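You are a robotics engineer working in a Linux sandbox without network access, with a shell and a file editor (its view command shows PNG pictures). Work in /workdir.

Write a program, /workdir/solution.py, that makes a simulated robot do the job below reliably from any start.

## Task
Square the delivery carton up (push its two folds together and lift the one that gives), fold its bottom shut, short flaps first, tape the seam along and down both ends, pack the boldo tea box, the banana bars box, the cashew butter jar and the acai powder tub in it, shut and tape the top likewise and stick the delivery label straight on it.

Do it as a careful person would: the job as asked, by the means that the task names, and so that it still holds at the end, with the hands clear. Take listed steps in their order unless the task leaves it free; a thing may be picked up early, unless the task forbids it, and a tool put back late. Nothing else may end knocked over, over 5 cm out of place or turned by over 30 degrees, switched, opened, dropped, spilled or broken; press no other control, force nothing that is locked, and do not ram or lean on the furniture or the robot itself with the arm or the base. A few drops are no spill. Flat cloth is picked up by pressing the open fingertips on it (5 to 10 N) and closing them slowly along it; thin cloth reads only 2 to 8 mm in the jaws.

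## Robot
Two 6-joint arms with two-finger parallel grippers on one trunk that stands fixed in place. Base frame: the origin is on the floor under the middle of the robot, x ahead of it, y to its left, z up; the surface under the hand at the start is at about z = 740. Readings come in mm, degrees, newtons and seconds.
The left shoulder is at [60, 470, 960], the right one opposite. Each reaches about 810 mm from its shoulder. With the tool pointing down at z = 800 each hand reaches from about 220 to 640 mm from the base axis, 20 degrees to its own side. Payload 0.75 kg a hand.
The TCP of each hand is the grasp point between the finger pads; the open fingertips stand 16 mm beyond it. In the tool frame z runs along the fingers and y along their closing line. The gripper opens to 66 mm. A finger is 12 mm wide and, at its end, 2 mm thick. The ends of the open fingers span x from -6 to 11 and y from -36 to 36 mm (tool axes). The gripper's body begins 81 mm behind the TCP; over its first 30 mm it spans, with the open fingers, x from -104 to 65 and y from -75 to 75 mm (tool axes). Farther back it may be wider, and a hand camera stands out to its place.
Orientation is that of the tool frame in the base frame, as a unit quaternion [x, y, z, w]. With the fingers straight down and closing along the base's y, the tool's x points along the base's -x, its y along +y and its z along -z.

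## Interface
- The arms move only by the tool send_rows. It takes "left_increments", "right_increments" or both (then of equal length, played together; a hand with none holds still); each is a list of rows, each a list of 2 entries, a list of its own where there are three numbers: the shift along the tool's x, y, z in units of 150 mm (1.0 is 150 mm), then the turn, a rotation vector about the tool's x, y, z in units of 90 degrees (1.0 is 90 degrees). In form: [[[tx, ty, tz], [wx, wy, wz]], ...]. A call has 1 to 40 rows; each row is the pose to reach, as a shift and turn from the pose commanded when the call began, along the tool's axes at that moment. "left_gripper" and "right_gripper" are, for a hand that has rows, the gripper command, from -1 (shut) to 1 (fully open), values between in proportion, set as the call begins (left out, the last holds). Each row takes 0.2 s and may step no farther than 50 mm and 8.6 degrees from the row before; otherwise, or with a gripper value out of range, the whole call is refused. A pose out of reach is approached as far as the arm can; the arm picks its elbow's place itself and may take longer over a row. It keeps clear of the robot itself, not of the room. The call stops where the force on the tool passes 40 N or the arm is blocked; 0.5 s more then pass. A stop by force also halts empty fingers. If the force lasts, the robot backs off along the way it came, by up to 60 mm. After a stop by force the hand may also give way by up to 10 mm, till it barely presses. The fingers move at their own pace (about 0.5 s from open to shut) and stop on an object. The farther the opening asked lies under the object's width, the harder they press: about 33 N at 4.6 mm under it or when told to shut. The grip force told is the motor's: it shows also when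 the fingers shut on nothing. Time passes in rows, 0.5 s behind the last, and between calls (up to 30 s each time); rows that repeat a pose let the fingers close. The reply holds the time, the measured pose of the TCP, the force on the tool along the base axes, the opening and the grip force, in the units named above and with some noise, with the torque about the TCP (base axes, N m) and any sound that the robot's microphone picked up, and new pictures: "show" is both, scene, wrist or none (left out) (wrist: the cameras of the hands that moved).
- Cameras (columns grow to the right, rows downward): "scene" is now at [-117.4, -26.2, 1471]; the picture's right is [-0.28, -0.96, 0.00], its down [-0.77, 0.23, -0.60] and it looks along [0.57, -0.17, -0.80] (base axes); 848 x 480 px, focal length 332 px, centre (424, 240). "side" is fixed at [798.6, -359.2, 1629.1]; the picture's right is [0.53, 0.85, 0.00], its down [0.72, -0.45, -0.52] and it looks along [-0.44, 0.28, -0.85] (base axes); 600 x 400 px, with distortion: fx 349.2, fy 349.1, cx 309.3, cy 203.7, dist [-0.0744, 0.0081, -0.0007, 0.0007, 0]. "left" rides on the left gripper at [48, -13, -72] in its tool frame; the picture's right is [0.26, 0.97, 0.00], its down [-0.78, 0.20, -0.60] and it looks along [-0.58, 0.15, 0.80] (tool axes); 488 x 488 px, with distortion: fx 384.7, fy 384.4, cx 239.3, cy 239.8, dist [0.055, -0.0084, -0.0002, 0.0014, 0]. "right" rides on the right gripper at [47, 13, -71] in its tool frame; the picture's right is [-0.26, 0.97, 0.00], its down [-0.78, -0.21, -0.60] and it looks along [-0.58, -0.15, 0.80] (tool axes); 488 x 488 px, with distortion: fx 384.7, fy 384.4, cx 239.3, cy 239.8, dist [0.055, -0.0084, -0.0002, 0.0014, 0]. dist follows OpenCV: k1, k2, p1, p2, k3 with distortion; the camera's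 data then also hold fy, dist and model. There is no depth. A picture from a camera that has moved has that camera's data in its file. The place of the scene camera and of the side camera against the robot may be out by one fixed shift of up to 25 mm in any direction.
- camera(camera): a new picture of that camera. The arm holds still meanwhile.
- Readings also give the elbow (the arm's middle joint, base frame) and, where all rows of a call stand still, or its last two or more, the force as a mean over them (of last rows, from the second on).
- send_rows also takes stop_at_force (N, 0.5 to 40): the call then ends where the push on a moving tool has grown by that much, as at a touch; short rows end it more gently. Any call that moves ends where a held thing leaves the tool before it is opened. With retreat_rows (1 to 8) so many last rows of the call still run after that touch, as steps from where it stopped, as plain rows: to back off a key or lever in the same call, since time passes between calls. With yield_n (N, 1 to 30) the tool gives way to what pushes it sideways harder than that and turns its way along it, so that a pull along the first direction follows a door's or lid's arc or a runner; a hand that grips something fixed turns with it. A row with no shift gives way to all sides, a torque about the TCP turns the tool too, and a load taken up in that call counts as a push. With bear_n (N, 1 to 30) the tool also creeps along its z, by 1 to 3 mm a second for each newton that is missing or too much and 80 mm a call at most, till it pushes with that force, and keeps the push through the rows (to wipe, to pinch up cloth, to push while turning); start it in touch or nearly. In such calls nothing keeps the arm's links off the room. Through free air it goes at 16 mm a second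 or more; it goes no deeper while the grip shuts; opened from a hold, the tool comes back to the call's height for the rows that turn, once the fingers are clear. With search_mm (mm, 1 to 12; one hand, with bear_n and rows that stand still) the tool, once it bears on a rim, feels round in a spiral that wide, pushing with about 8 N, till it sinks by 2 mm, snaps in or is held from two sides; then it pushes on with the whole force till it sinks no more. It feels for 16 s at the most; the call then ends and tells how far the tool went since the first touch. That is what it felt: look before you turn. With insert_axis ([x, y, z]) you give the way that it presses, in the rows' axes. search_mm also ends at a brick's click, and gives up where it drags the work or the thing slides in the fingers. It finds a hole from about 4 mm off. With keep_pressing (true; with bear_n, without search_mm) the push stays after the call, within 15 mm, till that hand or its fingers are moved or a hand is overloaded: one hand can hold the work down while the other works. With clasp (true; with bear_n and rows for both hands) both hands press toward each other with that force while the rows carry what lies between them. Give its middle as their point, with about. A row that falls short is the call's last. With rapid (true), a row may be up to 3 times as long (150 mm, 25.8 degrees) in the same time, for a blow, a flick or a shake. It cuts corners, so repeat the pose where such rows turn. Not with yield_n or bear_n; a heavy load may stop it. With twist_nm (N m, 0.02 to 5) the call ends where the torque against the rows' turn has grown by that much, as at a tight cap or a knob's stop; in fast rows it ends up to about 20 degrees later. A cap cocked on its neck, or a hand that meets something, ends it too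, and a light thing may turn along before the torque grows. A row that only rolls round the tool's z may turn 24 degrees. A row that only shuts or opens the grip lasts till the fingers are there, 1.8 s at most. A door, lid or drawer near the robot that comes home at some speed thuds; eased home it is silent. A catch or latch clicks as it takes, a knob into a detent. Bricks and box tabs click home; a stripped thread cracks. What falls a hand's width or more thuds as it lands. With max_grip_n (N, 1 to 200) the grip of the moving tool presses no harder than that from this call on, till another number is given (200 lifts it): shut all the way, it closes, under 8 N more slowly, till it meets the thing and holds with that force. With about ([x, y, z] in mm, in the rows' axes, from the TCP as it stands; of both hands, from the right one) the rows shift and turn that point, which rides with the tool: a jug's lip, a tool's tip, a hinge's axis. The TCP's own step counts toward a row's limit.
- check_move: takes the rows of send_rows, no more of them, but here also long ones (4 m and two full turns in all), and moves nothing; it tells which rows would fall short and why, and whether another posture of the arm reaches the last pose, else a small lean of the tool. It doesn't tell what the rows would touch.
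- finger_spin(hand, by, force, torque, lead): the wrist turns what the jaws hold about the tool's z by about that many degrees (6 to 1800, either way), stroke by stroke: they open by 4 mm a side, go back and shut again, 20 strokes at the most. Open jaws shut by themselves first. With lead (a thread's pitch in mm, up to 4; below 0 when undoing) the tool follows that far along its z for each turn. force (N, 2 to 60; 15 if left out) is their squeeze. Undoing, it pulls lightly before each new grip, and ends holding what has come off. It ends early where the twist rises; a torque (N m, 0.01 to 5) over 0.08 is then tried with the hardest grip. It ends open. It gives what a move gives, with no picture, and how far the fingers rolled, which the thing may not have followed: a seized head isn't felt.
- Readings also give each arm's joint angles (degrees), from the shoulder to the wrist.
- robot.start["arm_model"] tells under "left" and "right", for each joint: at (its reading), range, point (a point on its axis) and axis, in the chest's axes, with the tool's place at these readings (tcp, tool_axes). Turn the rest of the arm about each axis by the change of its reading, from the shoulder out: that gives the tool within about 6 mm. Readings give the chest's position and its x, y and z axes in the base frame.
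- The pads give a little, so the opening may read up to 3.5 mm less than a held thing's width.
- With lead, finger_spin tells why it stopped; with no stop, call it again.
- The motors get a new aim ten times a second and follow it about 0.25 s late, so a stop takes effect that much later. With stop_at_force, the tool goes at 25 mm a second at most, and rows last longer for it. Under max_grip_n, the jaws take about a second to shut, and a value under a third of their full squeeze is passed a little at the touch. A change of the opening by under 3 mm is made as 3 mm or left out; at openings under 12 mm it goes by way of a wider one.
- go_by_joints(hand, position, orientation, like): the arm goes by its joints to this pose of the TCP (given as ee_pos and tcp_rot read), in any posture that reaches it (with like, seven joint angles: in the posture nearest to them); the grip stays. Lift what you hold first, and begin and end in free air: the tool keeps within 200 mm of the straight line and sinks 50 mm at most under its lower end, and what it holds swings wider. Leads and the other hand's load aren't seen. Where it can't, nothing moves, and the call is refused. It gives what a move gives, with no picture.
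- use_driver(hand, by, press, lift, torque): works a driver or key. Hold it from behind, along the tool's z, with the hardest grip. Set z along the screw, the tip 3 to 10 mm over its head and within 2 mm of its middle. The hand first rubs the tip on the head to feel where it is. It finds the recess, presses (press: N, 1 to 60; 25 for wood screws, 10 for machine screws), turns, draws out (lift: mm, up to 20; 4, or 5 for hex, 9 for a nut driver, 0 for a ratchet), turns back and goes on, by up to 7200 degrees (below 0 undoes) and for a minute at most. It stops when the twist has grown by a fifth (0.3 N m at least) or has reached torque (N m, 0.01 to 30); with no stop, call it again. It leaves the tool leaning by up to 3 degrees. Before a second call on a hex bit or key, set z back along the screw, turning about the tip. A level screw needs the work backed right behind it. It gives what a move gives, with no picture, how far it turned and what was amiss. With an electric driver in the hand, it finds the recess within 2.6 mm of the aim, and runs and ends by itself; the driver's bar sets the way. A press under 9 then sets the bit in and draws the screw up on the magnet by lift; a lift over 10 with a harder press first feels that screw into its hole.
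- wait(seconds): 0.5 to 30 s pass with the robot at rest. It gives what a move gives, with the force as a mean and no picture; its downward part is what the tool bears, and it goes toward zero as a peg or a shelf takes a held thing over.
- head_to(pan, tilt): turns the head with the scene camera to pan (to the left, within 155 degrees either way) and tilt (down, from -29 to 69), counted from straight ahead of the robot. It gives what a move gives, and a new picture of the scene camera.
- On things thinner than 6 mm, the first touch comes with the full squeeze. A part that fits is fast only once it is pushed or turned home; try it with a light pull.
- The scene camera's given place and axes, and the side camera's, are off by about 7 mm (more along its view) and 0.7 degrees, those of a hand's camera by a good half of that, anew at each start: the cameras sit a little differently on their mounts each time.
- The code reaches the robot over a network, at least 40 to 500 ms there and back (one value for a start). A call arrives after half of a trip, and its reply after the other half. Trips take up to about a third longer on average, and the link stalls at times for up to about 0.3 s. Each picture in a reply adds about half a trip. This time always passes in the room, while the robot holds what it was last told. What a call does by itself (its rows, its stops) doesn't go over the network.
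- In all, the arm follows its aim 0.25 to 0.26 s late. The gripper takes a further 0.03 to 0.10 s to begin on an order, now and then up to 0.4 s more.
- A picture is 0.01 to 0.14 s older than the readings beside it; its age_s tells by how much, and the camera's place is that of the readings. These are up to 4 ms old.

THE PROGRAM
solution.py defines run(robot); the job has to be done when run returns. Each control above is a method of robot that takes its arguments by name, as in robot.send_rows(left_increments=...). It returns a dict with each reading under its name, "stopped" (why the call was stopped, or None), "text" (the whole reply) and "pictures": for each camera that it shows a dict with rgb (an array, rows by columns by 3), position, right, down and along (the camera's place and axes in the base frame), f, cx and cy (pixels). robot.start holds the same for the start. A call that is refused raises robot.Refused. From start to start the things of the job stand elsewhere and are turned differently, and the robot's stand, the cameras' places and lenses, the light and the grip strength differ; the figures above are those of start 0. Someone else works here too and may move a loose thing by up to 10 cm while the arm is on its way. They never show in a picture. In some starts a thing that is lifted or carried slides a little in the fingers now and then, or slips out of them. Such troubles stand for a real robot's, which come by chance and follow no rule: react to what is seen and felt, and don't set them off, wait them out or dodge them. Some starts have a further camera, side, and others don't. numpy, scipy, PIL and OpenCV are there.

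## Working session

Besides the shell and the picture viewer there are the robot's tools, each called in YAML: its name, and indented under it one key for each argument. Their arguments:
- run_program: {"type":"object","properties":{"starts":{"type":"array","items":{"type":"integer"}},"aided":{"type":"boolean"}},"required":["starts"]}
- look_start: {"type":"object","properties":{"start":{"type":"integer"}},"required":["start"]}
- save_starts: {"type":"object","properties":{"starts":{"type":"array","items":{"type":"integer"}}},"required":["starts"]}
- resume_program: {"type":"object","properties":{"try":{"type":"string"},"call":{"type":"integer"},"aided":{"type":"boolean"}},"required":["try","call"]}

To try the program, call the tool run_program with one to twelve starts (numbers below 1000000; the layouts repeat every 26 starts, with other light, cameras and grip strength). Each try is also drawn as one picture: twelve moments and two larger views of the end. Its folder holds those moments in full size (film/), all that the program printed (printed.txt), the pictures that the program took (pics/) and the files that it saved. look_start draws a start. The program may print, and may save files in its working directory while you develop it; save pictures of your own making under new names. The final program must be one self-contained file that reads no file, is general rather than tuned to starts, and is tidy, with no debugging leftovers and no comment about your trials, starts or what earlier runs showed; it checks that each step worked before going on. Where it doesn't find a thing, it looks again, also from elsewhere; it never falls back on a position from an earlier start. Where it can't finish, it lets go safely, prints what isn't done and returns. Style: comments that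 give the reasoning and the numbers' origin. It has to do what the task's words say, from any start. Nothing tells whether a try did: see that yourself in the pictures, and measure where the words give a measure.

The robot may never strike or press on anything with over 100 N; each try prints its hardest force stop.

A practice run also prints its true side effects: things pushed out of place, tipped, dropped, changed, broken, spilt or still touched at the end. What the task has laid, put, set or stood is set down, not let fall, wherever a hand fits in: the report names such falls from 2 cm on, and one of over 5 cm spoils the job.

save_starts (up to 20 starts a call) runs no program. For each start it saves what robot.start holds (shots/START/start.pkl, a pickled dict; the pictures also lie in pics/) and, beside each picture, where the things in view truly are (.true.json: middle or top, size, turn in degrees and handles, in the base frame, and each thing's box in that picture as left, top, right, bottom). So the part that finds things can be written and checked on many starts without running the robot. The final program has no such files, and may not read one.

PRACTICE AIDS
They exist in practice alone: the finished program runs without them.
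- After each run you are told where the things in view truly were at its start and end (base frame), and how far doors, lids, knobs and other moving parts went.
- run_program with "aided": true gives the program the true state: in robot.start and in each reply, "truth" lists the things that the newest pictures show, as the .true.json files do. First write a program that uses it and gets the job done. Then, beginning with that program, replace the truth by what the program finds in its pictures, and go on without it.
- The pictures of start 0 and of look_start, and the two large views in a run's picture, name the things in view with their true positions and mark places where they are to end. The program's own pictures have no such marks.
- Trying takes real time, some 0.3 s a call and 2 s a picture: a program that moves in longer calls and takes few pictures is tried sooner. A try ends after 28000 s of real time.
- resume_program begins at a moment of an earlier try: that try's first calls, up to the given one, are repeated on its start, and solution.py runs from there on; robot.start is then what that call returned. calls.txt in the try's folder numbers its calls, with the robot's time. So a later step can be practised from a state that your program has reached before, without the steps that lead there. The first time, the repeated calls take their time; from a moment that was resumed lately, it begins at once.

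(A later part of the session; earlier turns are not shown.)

```bash
cd /workdir && cat src/10_geom.py src/20_rig.py
```

```text
import itertools
import re

import cv2
import numpy as np
from scipy.optimize import least_squares
from scipy.sparse.csgraph import dijkstra
from scipy.spatial.distance import cdist
from scipy.spatial.transform import Rotation

# Millimetres and degrees throughout; a pose is (position, matrix of axes).
X, Y, Z = np.eye(3)
TABLE = 740.0
HANDS = ("left", "right")


class Trouble(Exception):
    """A step cannot be done, or its check shows that it did not work."""


def vec(*v):
    return np.array(v, float)


def norm(v):
    return float(np.linalg.norm(v))


def unit(v):
    return np.asarray(v, float) / norm(v)


def sin(a):
    return np.sin(np.radians(a))


def cos(a):
    return np.cos(np.radians(a))


def atan2(y, x):
    return np.degrees(np.arctan2(y, x))


def acos(c):
    return np.degrees(np.arccos(np.clip(c, -1, 1)))


def wrap(a, period=360):
    return (a + period / 2) % period - period / 2


def rot_x(a):
    c, s = cos(a), sin(a)
    return np.array([[1, 0, 0], [0, c, -s], [0, s, c]])


def rot_y(a):
    c, s = cos(a), sin(a)
    return np.array([[c, 0, s], [0, 1, 0], [-s, 0, c]])


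def rot_z(a):
    c, s = cos(a), sin(a)
    return np.array([[c, -s, 0], [s, c, 0], [0, 0, 1]])


def turn(v):
    """The matrix of a rotation vector."""
    return cv2.Rodrigues(np.radians(np.asarray(v, float)))[0]


def turn_of(R):
    """The rotation vector of a matrix."""
    return Rotation.from_matrix(R).as_rotvec(degrees=True)


def tool(z, y):
    """Tool axes with the fingers along z, closing as nearly along y as may be."""
    z = unit(z)
    y = unit(y - z * np.dot(y, z))
    return np.column_stack([np.cross(y, z), y, z])


def leaning(toward, lean, roll=0):
    """Tool axes with the fingers leant from straight down toward a level direction.

    Without roll they close in the plane of the lean.
    """
    return tool(toward * sin(lean) - Z * cos(lean), toward * cos(lean) + Z * sin(lean)) @ rot_z(roll)


def tip_at(p, R):
    """The pose that has the middle between the fingertips at p."""
    return p - R[:, 2] * TIP, R


def shifted(pose, by):
    return pose[0] + by, pose[1]


def between(a, b, t):
    return a[0] + (b[0] - a[0]) * t, a[1] @ turn(turn_of(a[1].T @ b[1]) * t)


# ---------------------------------------------------------------- kinematics
# Link lengths and ranges as robot.start["arm_model"] gives them, without the
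# fixed third joint. The left arm counts three of its joints the other way.
SHOULDER = {"left": vec(60, 470, 960), "right": vec(60, -470, 960)}
SENSE = {"left": vec(-1, 1, 1, -1, 1, -1), "right": np.ones(6)}
ELBOW, FOREARM, HAND = vec(60, 0, 300), 300.0, 199.7
LOWEST = vec(-175, -104, 2, -175, -105, -175) + 3
HIGHEST = vec(175, 70, 178, 175, 126, 175) - 3
BENT = 8.0       # rows fall short where the wrist is straighter than this
STRETCH = 598.0  # shoulder to wrist at most; the straight arm measures 606
TIP = 16.0       # the fingertips' stand beyond the TCP


def chain(hand, q):
    """The TCP's pose, and each joint's axis with a point on it."""
    q = q * SENSE[hand]
    waist = rot_z(q[0])
    upper = waist @ rot_y(q[1])
    fore = upper @ rot_y(q[2] - 90)
    rolled = fore @ rot_x(q[3])
    bent = rolled @ rot_y(q[4])
    shoulder = SHOULDER[hand]
    elbow = shoulder + upper @ ELBOW
    wrist = elbow + fore[:, 0] * FOREARM
    axes = np.array([Z, waist[:, 1], waist[:, 1], fore[:, 0], rolled[:, 1], bent[:, 0]])
    pose = wrist + bent[:, 0] * HAND, bent @ rot_x(q[5]) @ rot_y(90)
    return pose, axes * SENSE[hand][:, None], np.array([shoulder, shoulder, elbow, wrist, wrist, wrist])


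def forward(hand, q):
    return chain(hand, q)[0]


def posture(hand, pose, bend=1):
    """The joint angles for a pose with the wrist bent to the side of that sign; None if out of reach."""
    p, R = pose
    d = p - R[:, 2] * HAND - SHOULDER[hand]
    far, upper = norm(d), norm(ELBOW)
    if not 100 < far < STRETCH:
        return None
    crank = atan2(ELBOW[0], ELBOW[2])
    waist = atan2(d[1], d[0])
    lift = atan2(np.hypot(d[0], d[1]), d[2]) - crank \
        - acos((upper ** 2 + far ** 2 - FOREARM ** 2) / (2 * upper * far))
    elbow = 180 + crank - acos((upper ** 2 + FOREARM ** 2 - far ** 2) / (2 * upper * FOREARM))
    M = (rot_z(waist) @ rot_y(lift + elbow - 90)).T @ R @ rot_y(-90)
    s = np.sign(bend)
    q = SENSE[hand] * (waist, lift, elbow, atan2(s * M[1, 0], -s * M[2, 0]), s * acos(M[0, 0]),
                       atan2(s * M[0, 1], s * M[0, 2]))
    return q if np.all(q >= LOWEST) and np.all(q <= HIGHEST) and abs(q[4]) >= BENT else None


def weight_torques(hand, q, load):
    """Gravity's torque on each joint (N m), with rough link masses and a load (kg) at the TCP."""
    (p, R), axes, points = chain(hand, q)
    torques = np.zeros(6)
    for mass, at, joints in ((0.85, points[2], 2), (0.6, points[3], 3),
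                             (0.7, p - 100 * R[:, 2], 6), (load, p, 6)):
        arms = np.cross(at - points[:joints], -Z)
        torques[:joints] += mass * 9.81e-3 * (arms * axes[:joints]).sum(1)
    return torques


# -------------------------------------------------------------------- motion
# How the soft joints miss their aim, fitted to aimed and read joint angles:
# degrees per N m of weight, and the lag by friction, which grows with the
# weight at the shoulder.
SAG = vec(0, 0.16, 0.08, 0.65, 0.27, 0)
LAG = vec(0.14, 0.14, 0.42, 0.25, 0.28, 0.2)
LAG_PER_NM = vec(0, 0.095, 0, 0, 0, 0)
GIVE = vec(0.45, 0.13, 0.13, 0.4, 0.6, 0)  # degrees per N m, from pressing on a table
ROW_MM, ROW_DEG, ROW_JOINT = 45.0, 7.6, 14.0  # a row's limits, less room for that correction
WIDE = 66.0


def split_rows(start, rows):
    """Rows, each a pose for every hand, with more put in where a step is too long."""
    split = [start]
    for row in rows:
        legs = list(zip(split[-1], row))
        parts = 1 + int(max(max(norm(b[0] - a[0]) / 49.5, norm(turn_of(a[1].T @ b[1])) / 8.4) for a, b in legs))
        split += [[between(a, b, (k + 1) / parts) for a, b in legs] for k in range(parts)]
    return split[1:]


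class Arm:
    """One arm's aim, and the command that brings the soft joints there."""

    def __init__(self, hand):
        self.hand = hand
        self.zero = np.zeros(6)  # true joint angles less their readings
        self.way = np.zeros(6)   # which way each joint last moved
        self.trim = np.zeros(6)  # what settling has added to the aim
        self.load = 0.0          # kg in the hand
        self.push = np.zeros(3)  # N that the tool is to press with
        self.q = None            # the joint angles aimed at
        self.sent = None         # the pose that the robot holds as commanded

    @property
    def aim(self):
        return forward(self.hand, self.q)

    def command(self, q):
        self.way = np.clip(self.way + (q - self.q) / 0.2, -1, 1)
        self.trim = self.trim * np.exp(-np.abs(q - self.q).max() / 60)  # it holds for one posture only
        self.q = q
        torques = weight_torques(self.hand, q, self.load)
        lag = (LAG + LAG_PER_NM * np.abs(torques)) * self.way
        (p, _), axes, points = chain(self.hand, q)
        press = GIVE * (np.cross(p - points, self.push) * axes).sum(1) / 1000
        return q + self.trim - self.zero - SAG * torques + lag + press


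class Rig:
    """The robot, moved by true poses in the base frame."""

    def __init__(self, robot):
        self.robot = robot
        self.now = robot.start
        self.arms = {hand: Arm(hand) for hand in HANDS}
        self.heard = []

    def call(self, name, **arguments):
        reply = getattr(self.robot, name)(**arguments)
        if "time_s" in reply:
            self.now = reply
        return reply

    def read_joints(self, hand):
        return np.delete(vec(*self.now[hand + "_joint angles"]), 2)

    def read_pose(self, hand):
        return vec(*self.now[hand + "_ee_pos"]), Rotation.from_quat(self.now[hand + "_tcp_rot"]).as_matrix()

    def joints(self, hand):
        return self.read_joints(hand) + self.arms[hand].zero

    def pose(self, hand):
        """Where the TCP truly is. The read pose is finer than the rounded joint angles."""
        (p, R), (p0, R0) = forward(hand, self.joints(hand)), forward(hand, self.read_joints(hand))
        read = self.read_pose(hand)
        return read[0] + p - p0, R @ R0.T @ read[1]

    def miss(self, hand):
        return self.pose(hand)[0] - self.arms[hand].aim[0]

    def opening(self, hand):
        return self.now[hand + "_opening"]

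    def swing(self, hand, q):
        """Go to a posture by the robot's own joint move, which also crosses a straight wrist."""
        arm = self.arms[hand]
        if arm.q is None:
            arm.q = self.joints(hand)
        before = arm.q, arm.way, arm.trim
        arm.trim, arm.push = np.zeros(6), np.zeros(3)
        command = arm.command(q)
        p, R = forward(hand, command)
        try:
            reply = self.call("go_by_joints", hand=hand, position=p.tolist(),
                              orientation=Rotation.from_matrix(R).as_quat().tolist(),
                              like=np.insert(command, 2, 0).tolist())
        except self.robot.Refused as why:
            arm.q, arm.way, arm.trim = before
            raise Trouble(f"the {hand} arm refuses a joint move: {why}")
        arm.sent = p, R
        if reply["stopped"]:
            self.lose_track([hand], reply["stopped"])

    def lose_track(self, hands, why):
        for hand in hands:
            arm = self.arms[hand]
            arm.q, arm.sent, arm.trim = self.joints(hand), self.read_pose(hand), np.zeros(6)
        raise Trouble(f"a move was stopped: {why}")

    def play(self, tracks, grip=None, push=None, **options):
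        """Send tracks of joint angles, a row each. By hand: grip, openings in mm; push, forces in N."""
        for hand in tracks:
            self.arms[hand].push = (push or {}).get(hand, np.zeros(3))
        rows = [[forward(hand, self.arms[hand].command(q)) for hand, q in zip(tracks, step)]
                for step in zip(*tracks.values())]
        for _ in range(len(rows) // 20 + 8):
            rows = split_rows([self.arms[hand].sent for hand in tracks], rows)
            arguments = {key: value for key, value in options.items() if key != "show" or len(rows) <= 40}
            for hand, poses in zip(tracks, zip(*rows[:40])):
                p0, R0 = self.arms[hand].sent
                arguments[hand + "_increments"] = [
                    [(R0.T @ (p - p0) / 150).tolist(), (turn_of(R0.T @ R) / 90).tolist()] for p, R in poses]
                if grip and hand in grip:
                    arguments[hand + "_gripper"] = float(2 * grip[hand] / WIDE - 1)
            try:
                reply, done = self.call("send_rows", **arguments), 40
            except self.robot.Refused as why:
                for hand in tracks:
                    self.arms[hand].q = self.joints(hand)
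                raise Trouble(f"a move was refused: {why}")
            for hand, pose in zip(tracks, rows[:40][-1]):
                self.arms[hand].sent = self.read_pose(hand) if reply["stopped"] else pose
            # A board that touches both open fingers counts as held, and the call ends when it leaves one.
            loss = re.search(r"row (\d+) \((\w+) hand\): the held thing left", reply["stopped"] or "")
            if loss and not self.arms[loss[2]].load:
                done = max(0, int(loss[1]) - 2)
            elif reply["stopped"] or "out of reach" in reply["text"]:
                self.lose_track(tracks, reply["stopped"] or "a row fell short")
            rows = rows[done:]
            if not rows:
                return reply
        self.lose_track(tracks, "something keeps catching in the fingers")

    def tracks(self, ways, pace=ROW_MM, start=None):
        """Joint angles along straight lines through each hand's poses, the hands in step."""
        q = {hand: (start or {}).get(hand, self.arms[hand].q) for hand in ways}
        tracks = {hand: [] for hand in ways}
        for leg in range(len(next(iter(ways.values())))):
            ends = {hand: (forward(hand, q[hand]), ways[hand][leg]) for hand in ways}
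            mm = pace[leg] if np.ndim(pace) else pace
            rows = max(max(norm(b[0] - a[0]) / mm, norm(turn_of(a[1].T @ b[1])) / ROW_DEG)
                       for a, b in ends.values())
            step = 1 / max(1, np.ceil(rows - 1e-6))
            done = 0.0
            while done < 1 - 1e-6:
                # Near a straight wrist the forearm spins fast, so the row is cut down.
                for share in (1, 0.5, 0.25, 0.12):
                    t = min(1.0, done + step * share)
                    new = {hand: posture(hand, between(*ends[hand], t), q[hand][4]) for hand in ways}
                    if all(new[hand] is not None and np.abs(new[hand] - q[hand]).max() < ROW_JOINT
                           for hand in ways):
                        break
                else:
                    raise Trouble("out of reach: " + ", ".join(
                        f"{hand} {ends[hand][1][0].round()} from {q[hand].round()}" for hand in ways))
                q, done = new, t
                for hand in ways:
                    tracks[hand].append(q[hand])
        return tracks

    def move(self, pace=ROW_MM, rest=0, grip=None, **rest_of):
        """Move left= and right= through a pose or a list of poses; pace is mm a row, or one a leg."""
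        ways = {hand: rest_of.pop(hand) for hand in HANDS if hand in rest_of}
        ways = {hand: way if isinstance(way, list) else [way] for hand, way in ways.items()}
        tracks = self.tracks(ways, pace)
        return self.play({hand: track + track[-1:] * rest for hand, track in tracks.items()}, grip, **rest_of)

    def go(self, hand, way, opening=None, push=None, **options):
        return self.move(grip=None if opening is None else {hand: opening},
                         push=None if push is None else {hand: push}, **{hand: way}, **options)

    def grip(self, rows=3, force=200, **openings):
        """Set openings. The rows give a late gripper time: 0.5 s to begin and 0.5 s to shut."""
        return self.play({hand: [self.arms[hand].q] * rows for hand in openings}, openings, max_grip_n=force)

    def settle(self, *hands, within=1.5):
        """Correct what the joints still miss their aim by. Only for a hand in free air."""
        for _ in range(2):
            off = [hand for hand in hands if norm(self.miss(hand)) > within]
            if not off:
                return
            for hand in off:
                arm = self.arms[hand]
                error = np.clip(arm.q - self.joints(hand), -1.5, 1.5)
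                error[np.abs(error) < 0.12] = 0
                arm.trim = arm.trim + error
                arm.way = np.where(error != 0, np.sign(error), arm.way)
            self.play({hand: [self.arms[hand].q] for hand in off})
```

```bash
cd /workdir && cat src/25_room.py src/40_carton.py src/50_gun.py dev/dbg.py
```

```text
# ------------------------------------------------------------- keeping clear
def hand_spheres():
    """Spheres that fill the hand as the scene camera shows it: x, y, z, radius, and the finger's side."""
    spheres = []
    for side, z in itertools.product((-1, 1), np.arange(14, -78, -9)):
        wide, thick = min(5 + 0.31 * (TIP - z), 27), min(2 + 0.41 * (TIP - z), 27)
        r = min(thick / 2, 7)
        spheres += [(x * (wide - r), side * (thick - r), z, r, side) for x in (-1, 0, 1)]
    spheres += [(x, y, -88, 13, 0) for x in (-15, 15) for y in np.linspace(-66, 66, 9)]  # the rail
    spheres += [(-15, 0, -122, 34, 0), (-55, 0, -125, 18, 0), (-90, 0, -118, 28, 0)]     # motor and bracket
    spheres += [(52, y, -84, 15, 0) for y in (-12, 12)] + [(0, 0, -160, 35, 0)]          # camera and wrist
    return np.array(spheres)


HAND_SPHERES = hand_spheres()
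ROOMY = 20.0  # a gap that covers the errors of sight and of the soft joints in fast moves


def box_gaps(points, boxes):
    """Each point's distance from the nearest box (middle, axes, half sizes); below 0 inside."""
    middle, axes, half = (np.array(part) for part in zip(*boxes))
    out = np.abs((points - middle[:, None]) @ axes) - half[:, None]
    return (np.linalg.norm(np.maximum(out, 0), axis=2) + np.minimum(out.max(2), 0)).min(0)


def rows_between(hand, a, b):
    """Joint angles, a row each, along the straight line in joint space from a to b."""
    poses = [forward(hand, a + (b - a) * t) for t in np.linspace(0, 1, 7)]
    rows = max(np.abs(b - a).max() / ROW_JOINT, *(
        6 * max(norm(v[0] - u[0]) / ROW_MM, norm(turn_of(u[1].T @ v[1])) / ROW_DEG) for u, v in zip(poses, poses[1:])))
    return list(np.linspace(a, b, int(rows) + 2)[1:])


class Way(list):
    """Poses to pass, and the posture in which to begin."""

    def __init__(self, poses, start):
        super().__init__(poses)
        self.start = start


class Room(Rig):
    """The robot among the things that it knows of, each a list of boxes."""

    def __init__(self, robot):
        super().__init__(robot)
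        self.boxes = {"table": [(vec(700, 0, TABLE - 50), np.eye(3), vec(900, 1500, 50))],
                      "platform": [(vec(-112, 0, 742), np.eye(3), vec(300, 700, 100))]}  # as check_move bounds it
        self.held = {hand: np.zeros((0, 5)) for hand in HANDS}  # spheres of what a hand carries
        self.dice = np.random.default_rng(0)

    def spheres(self, hand, q, opening):
        (p, R), _, points = chain(hand, q)
        own = np.vstack([HAND_SPHERES, self.held[hand]])
        links = np.vstack([np.linspace(points[3], points[2], 9), np.linspace(points[2], points[1], 6)[1:-1]])
        return (np.vstack([p + (own[:, :3] + own[:, 4:] * Y * opening / 2) @ R.T, links]),
                np.r_[own[:, 3], np.full(len(links), 38.0)])

    def gauge(self, hand, opening=None, skip=()):
        """A function that tells a posture's gap to the things and the other arm, but for those to skip."""
        opening = self.opening(hand) if opening is None else opening
        boxes = [box for name, group in self.boxes.items() if name not in skip for box in group]
        others = [self.spheres(h, self.arms[h].q, self.opening(h)) for h in HANDS if h != hand and h not in skip]

        def gap(q):
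            points, radii = self.spheres(hand, q, opening)
            gaps = box_gaps(points, boxes)
            for at, size in others:
                gaps = np.minimum(gaps, (cdist(points, at) - size).min(1))
            return (gaps - radii).min()
        return gap

    def judge(self, hand, way, gap):
        """The least gap along a way, and how awkward its postures are."""
        try:
            track = np.array(self.tracks({hand: way}, 25, {hand: way.start})[hand])
        except Trouble:
            return -np.inf, 0
        straight = max(0, 30 - np.abs(track[:, 4]).min()) + max(0, 55 - track[:, 2].min())
        twisted = max(0, np.abs(track[:, [3, 5]]).max() - 155)
        far = np.abs(way.start - self.arms[hand].q).max()
        return min(map(gap, track)), 0.3 * (straight + twisted) + 0.02 * far

    def choose(self, hand, ways, opening=None, skip=(), least=3.0):
        """Of several lists of poses that would do, the one with most room; the earlier, the better liked."""
        best, best_score, gauge = None, -np.inf, self.gauge(hand, opening, skip)
        for (rank, poses), bend in itertools.product(enumerate(ways), (1, -1)):
            if best_score > ROOMY - 0.1 * rank:
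                break
            if all(posture(hand, pose, bend) is not None for pose in poses):
                way = Way(poses, posture(hand, poses[0], bend))
                gap, awkward = self.judge(hand, way, gauge)
                score = min(gap, ROOMY) - awkward - 0.1 * rank
                if gap >= least and score > best_score:
                    best, best_score = way, score
        if best is None:
            raise Trouble(f"the {hand} hand has no room or reach for its next move")
        return best

    def route(self, hand, goal, opening):
        """Rows to a posture: the shortest chain of free joint moves by way of poses above and behind both ends."""
        ends = [self.arms[hand].q, goal]
        gap = self.gauge(hand, max(opening, self.opening(hand)))
        tight = [(forward(hand, q)[0], gap(q)) for q in ends]

        def free(q):
            # An end may lie close to things; the gap has to grow from there.
            p = forward(hand, q)[0]
            return gap(q) >= min(ROOMY, *(g - 2 + 0.12 * norm(p - at) for at, g in tight))

        def passable(a, b):
            steps = 2 + int(np.abs(b - a) @ vec(11, 11, 8, 3, 4, 2) / 25)  # mm a degree, each joint
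            return all(map(free, self.dice.permutation(np.linspace(a, b, steps))))

        nodes = list(ends)
        for q, back, up in itertools.product(ends, (0, 50, 130), (0, 50, 130, 250)):
            p, R = forward(hand, q)
            nodes.append(posture(hand, (p - back * R[:, 2] + up * Z, R), q[4]) if back or up else None)
        for t in self.dice.random(80):
            q = ends[0] + (goal - ends[0]) * t + self.dice.normal(vec(0, -15, -10, 0, 0, 0), 20)
            nodes.append(np.clip(q, LOWEST + 10, HIGHEST - 10))
        if ends[0][4] * goal[4] < 0:
            nodes += [np.r_[q[:4], bend, q[5]] for q in nodes[-40:] for bend in (-BENT - 2, BENT + 2)]
        nodes = np.array(ends + [q for q in nodes[2:] if q is not None and abs(q[4]) >= BENT and free(q)])
        scaled = nodes * vec(2, 2, 1.7, 1, 1, 1)
        cost, passed = cdist(scaled, scaled) + 5, set()
        # The wrist goes over to its other side only by a short step of that joint alone.
        rest = np.delete(nodes, 4, 1)
        cost[(np.outer(nodes[:, 4], nodes[:, 4]) < 0) & (cdist(rest, rest) > 0)] = np.inf
        cost[(np.outer(nodes[:, 4], nodes[:, 4]) < -(BENT + 3) ** 2)] = np.inf
        for _ in range(300):
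            length, before = dijkstra(cost, indices=1, return_predecessors=True)
            if np.isinf(length[0]):
                break
            path = [0]
            while path[-1] != 1:
                path.append(before[path[-1]])
            for a, b in zip(path, path[1:]):
                if (a, b) not in passed and not passable(nodes[a], nodes[b]):
                    cost[a, b] = cost[b, a] = np.inf
                    break
                passed.add((a, b))
            else:
                rows = [q for a, b in zip(path, path[1:]) for q in rows_between(hand, nodes[a], nodes[b])]
                return [q for q in rows if abs(q[4]) >= BENT]
        raise Trouble(f"the {hand} arm finds no free way")

    def travel(self, grip=None, **options):
        """Take left= and right= through free air to where their ways begin, together where they keep apart."""
        ways = {hand: options.pop(hand) for hand in list(options) if hand in HANDS}
        tracks = {hand: self.route(hand, way.start, (grip or {}).get(hand, 0)) for hand, way in ways.items()}
        rows = max(map(len, tracks.values()))
        tracks = {hand: track + track[-1:] * (rows - len(track)) for hand, track in tracks.items()}
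        over = [hand for hand in ways if ways[hand].start[4] * self.arms[hand].q[4] < 0]

        def apart(*step):
            (a, r), (b, s) = (self.spheres(hand, q, WIDE) for hand, q in zip(tracks, step))
            return (cdist(a, b) - s - r[:, None]).min() > ROOMY

        if len(ways) == 2 and (over or not all(map(apart, *tracks.values()))):
            return [self.travel(grip, **{hand: way}, **options) for hand, way in ways.items()][-1]
        for hand in over:
            row = next(k for k, q in enumerate(tracks[hand]) if q[4] * self.arms[hand].q[4] < 0)
            self.play({hand: tracks[hand][:row] or [self.arms[hand].q]}, grip)
            tracks[hand] = tracks[hand][row:]
            self.swing(hand, tracks[hand][0])
        return self.play(tracks, grip, **options)


# ---------------------------------------------------------------- the carton
# Its measures, taken from pictures: the creases lie on the inner faces, and the
# short flaps hinge one board lower so that the long ones close over them.
LONG, SHORT, HIGH, BOARD, FLAP, SLOT = 220.0, 150.0, 101.0, 3.5, 76.0, 3.0


def carton_boxes(middle, axes, near=(0, 0), far=(0, 0)):
    """The squared carton's boards. Axes: along the seam, across it, out of the near end.

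    near and far: how far the short and the long flaps of each end are folded in.
    """
    boxes = []
    for quarter in range(4):
        wall = axes @ rot_z(90 * quarter)
        long = quarter % 2
        out, wide = ((SHORT, LONG) if long else (LONG, SHORT))
        at = middle + wall[:, 0] * (out + BOARD) / 2
        boxes.append((at, wall, vec(BOARD, wide, HIGH) / 2))
        for end, angles in ((wall, near), (wall @ rot_x(180), far)):
            flap = end @ rot_y(-angles[long])
            hinge = at + end[:, 2] * (HIGH / 2 - BOARD * (1 - long))
            boxes.append((hinge + flap[:, 2] * FLAP / 2, flap, vec(BOARD, wide - 2 * SLOT, FLAP) / 2))
    return boxes


# -------------------------------------------------------------- the tape gun
# Measured in pictures, in the gun's axes: from the handle toward the nose,
# toward the blade's side, and up the roll's axis. The origin is where the hand
# grips, on the handle next to the roll, so that the weight has little lever.
ROLL, ROLL_R = vec(80, 27, 0), 53.5
ROLLER, ROLLER_R = vec(185.5, -31.5, 0), 13.0
BLADE = vec(176, -1, 0)
HANDLE_END = vec(-109, 0, 0)
GUN_HALF = 29.0
GUN_TO_TOOL = np.diag([-1.0, 1, -1])


def gun_boxes(p, axes):
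    parts = [(ROLL, a, vec(ROLL_R, 0.42 * ROLL_R, GUN_HALF)) for a in (0, 45, 90, 135)]
    parts += [(vec(-44, 0, 0), 0, vec(65, 10, 14)), (vec(160, -9, 0), -35, vec(48, 19, GUN_HALF))]
    return [(p + axes @ at, axes @ rot_z(a), half) for at, a, half in parts]


def gun_spheres():
    """The held gun, in the tool frame."""
    outline = [ROLL + rot_z(a) @ X * (ROLL_R - 13) for a in range(0, 360, 30)]
    outline += [*np.linspace(ROLLER, ROLL, 6)[:4], *np.linspace(HANDLE_END + 10 * X, -25 * X, 5)]
    return np.array([(*GUN_TO_TOOL @ (p + Z * z), 13, 0) for p in outline for z in (-16, 16)])




# ================= development only
import os,pickle,signal,sys,threading,time,base64,zlib,traceback
np.set_printoptions(precision=1, suppress=True, linewidth=170)
def watchdog(seconds):
    def bite():
        threading.Event().wait(seconds); log('WATCHDOG'); os._exit(3)
    threading.Thread(target=bite,daemon=True).start(); signal.alarm(int(seconds)+30)
T0=time.time()
def log(*a):
    with open('log.txt','a') as f: print(*a,file=f)
TRUTH={}
def tsum(r,tag=''):
    T={t['name'].replace('delivery carton','C').strip():t for t in r.get('truth') or []}
    s='  TRUE '+str(tag)+' '
    if 'C inside' in T: s+='in%s y%s '%(T['C inside']['top'],T['C inside']['yaw'])
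    if 'C' in T: s+='C%s y%s tilt%s '%(T['C']['centre'],T['C']['yaw'],T['C']['tilt'])
    for w in('left','right'):
        if 'C %s wall'%w in T: s+='W=%d '%(T['C %s wall'%w]['now']); break
    for e in('bottom','top'):
        s+=e[0].upper()+':'+','.join(w[0]+(str(int(T['C %s %s flap'%(w,e)]['now'])) if 'C %s %s flap'%(w,e) in T else '?') for w in('left','right','front','back'))+' '
    log(s.replace('.0','')); return T
CALLS=[0]; RIG=[]; DRY=globals().get('DRY',False)
_call=Rig.call
def call(self,name,**a):
    r=_call(self,name,**a); CALLS[0]+=1
    odd=[l for l in r['text'].split('\n') if l and not l.startswith(('left_','right_','time_s','chest','head pan','taken','left joints allow','right joints allow'))]
    if odd or r['stopped']: log('  !',CALLS[0],name,odd,r['stopped'])
    for t in r.get('truth') or []: TRUTH[t['name']]=t
    return r
Rig.call=call
def I(v): return str(np.round(v).astype(int).tolist()).replace(' ','')
def rep(rig,*hands,tag=''):
    for h in hands:
        p,R=rig.pose(h)
        log(' ',tag,h[0].upper(),'#%d t%.0f'%(CALLS[0],rig.now['time_s']),'miss',I(rig.miss(h)),'F',I(rig.now[h+'_ft_force']),'o',rig.opening(h))
def save(name,rig,**more):
    pickle.dump(dict(calls=CALLS[0],arms={h:a.__dict__ for h,a in rig.arms.items()},more=more,truth=TRUTH,boxes=rig.boxes),open('ck_%s.pkl'%name,'wb')); log('== checkpoint',name,'call',CALLS[0],'t',rig.now['time_s'],'real',round(time.time()-T0))
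def begin(robot,limit=900):
    watchdog(limit); rig=Room(robot); more={}; RIG[:]=[rig]
    for t in robot.start.get('truth') or []: TRUTH[t['name']]=t
    if 'RESUME' in globals():
        d=pickle.loads(zlib.decompress(base64.b64decode(RESUME))); CALLS[0]=d['calls']; more=d['more']; TRUTH.update(d['truth']); rig.boxes=d.get('boxes',rig.boxes)
        for h in HANDS: rig.arms[h].__dict__.update(d['arms'][h])
    else:
        rig.arms['left'].zero=vec(0.45,0.07,0.29,-1.91,0.44,-0.3); rig.arms['right'].zero=vec(-0.29,0.12,0,1.63,0.19,-0.5)
        for h in HANDS: rig.swing(h,rig.joints(h)+vec(0,-2,-2,0,4,0))
    return rig,more
def tips(rig,tag,C=np.zeros(3),e=X):
    o=[]; n=np.cross(Z,e)
    for h in HANDS:
        p,R=rig.pose(h); t=p+R[:,2]*TIP-C; o+=[h[0],vec(t@e,t@n,t[2]),vec(*rig.now[h+'_ft_force']).round()]
    log(tag,CALLS[0],*o)
CAM={'left':(vec(48,-13,-72),vec(-.58,.15,.80)),'right':(vec(47,13,-71),vec(-.58,-.15,.80))}
def view(rig,hand,eye,target):
    c,a=CAM[hand]; d=unit(target-eye); Rs=[turn(d*roll)@tool(d,Y+.01*X)@tool(a,Y).T for roll in range(0,360,10)]
    rig.travel(**{hand:rig.choose(hand,[[(eye-R@c,R)] for R in Rs])},show='wrist'); return shot(rig,hand)
def shot(rig,hand,r=None):
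    c=dict((r or rig.now)['pictures'][hand]); (p,R),(p0,R0)=rig.pose(hand),rig.read_pose(hand); M=R@R0.T
    c['position']=p+M@(vec(*c['position'])-p0)
    for k in('right','down','along'): c[k]=M@vec(*c[k])
    return c
def gunpose(roller,T,h,off=vec(185.5,-31.5,0)):
    u=-(T*cos(h)+Z*sin(h)); a=np.cross(Z,T); w=np.cross(a,u)
    return roller-u*off[0]-w*off[1]-a*off[2],np.column_stack([-u,w,-a])
def gtrue(rig,tag=''):
    t=[t for t in rig.now.get('truth') or [] if 'gun' in t['name']]; p,R=rig.pose('right')
    log('  GUN',tag,[(R.T@(vec(*t['centre'])-p),R.T@(vec(*t['handles'][0])-p)) for t in t],[t for t in rig.now.get('truth') or [] if 'tape' in t['name'] and 'gun' not in t['name']])
def true_room(rig):
    for n,t in TRUTH.items():
        if 'size' in t and 'centre' in t and 'carton' not in n and 'gun' not in n: rig.boxes[n]=[(vec(*t['centre']),rot_z(t['yaw']),vec(*t['size'])/2)]
_choose=Room.choose
def choose(self,hand,ways,opening=None,skip=(),least=3.0):
    ways=list(ways); g=self.gauge(hand,opening,skip)
    try: w=_choose(self,hand,ways,opening,skip,least)
    except Trouble:
        if QUIET[0]: raise
        W=[Way(w,posture(hand,w[0],b)) for w in ways for b in(1,-1) if all(posture(hand,p,b) is not None for p in w)]
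        J=[self.judge(hand,w,g)[0] for w in W]; log('  gaps',hand,len(W),'of',len(ways),np.round(sorted(J)[-8:]))
        if J and max(J)>-1e9: why(self,hand,W[int(np.argmax(J))],opening,skip)
        else: log(['x' if posture(hand,p) is None else posture(hand,p).round() for p in ways[0]])
        raise
    if DRY: log('  chose',hand,[i for i,v in enumerate(ways) if v[0] is w[0] and v[-1] is w[-1]],'of',len(ways),'gap %.0f'%self.judge(hand,w,g)[0],w.start.round())
    return w
Room.choose=choose; QUIET=[False]
def goto(rig,hand,*poses,**k): return rig.travel(**{hand:rig.choose(hand,[[p] for p in poses],least=-5)},**k)
def why(rig,hand,w,opening=None,skip=()):
    names=[n for n in list(rig.boxes)+list(HANDS) if n not in skip and n!=hand]; rig.boxes['_']=[(vec(0,0,-1e4),np.eye(3),vec(1,1,1))]
    for n in names:
        g=rig.gauge(hand,opening,[m for m in list(rig.boxes)+list(HANDS) if m not in(n,'_')]); v=vec(*[g(posture(hand,p,w.start[4])) for p in w])
        if v.min()<10: log('   ',n,v.round())
    del rig.boxes['_']
GUN0=(vec(471,-591,769)+rot_z(13)@vec(-45,-18,0),rot_z(13))

def true_front():
    """middle of the front wall's inner face, and axes (toward its right end, inward, toward the bottom)"""
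    T=TRUTH; b,t=T['delivery carton front bottom flap'],T['delivery carton front top flap']
    e=-unit(b['axis']); C=vec(*b['pivot'])+np.cross(Z,e)*50.5; C[2]=740
    return C,unit(e*[1,1,0])
```

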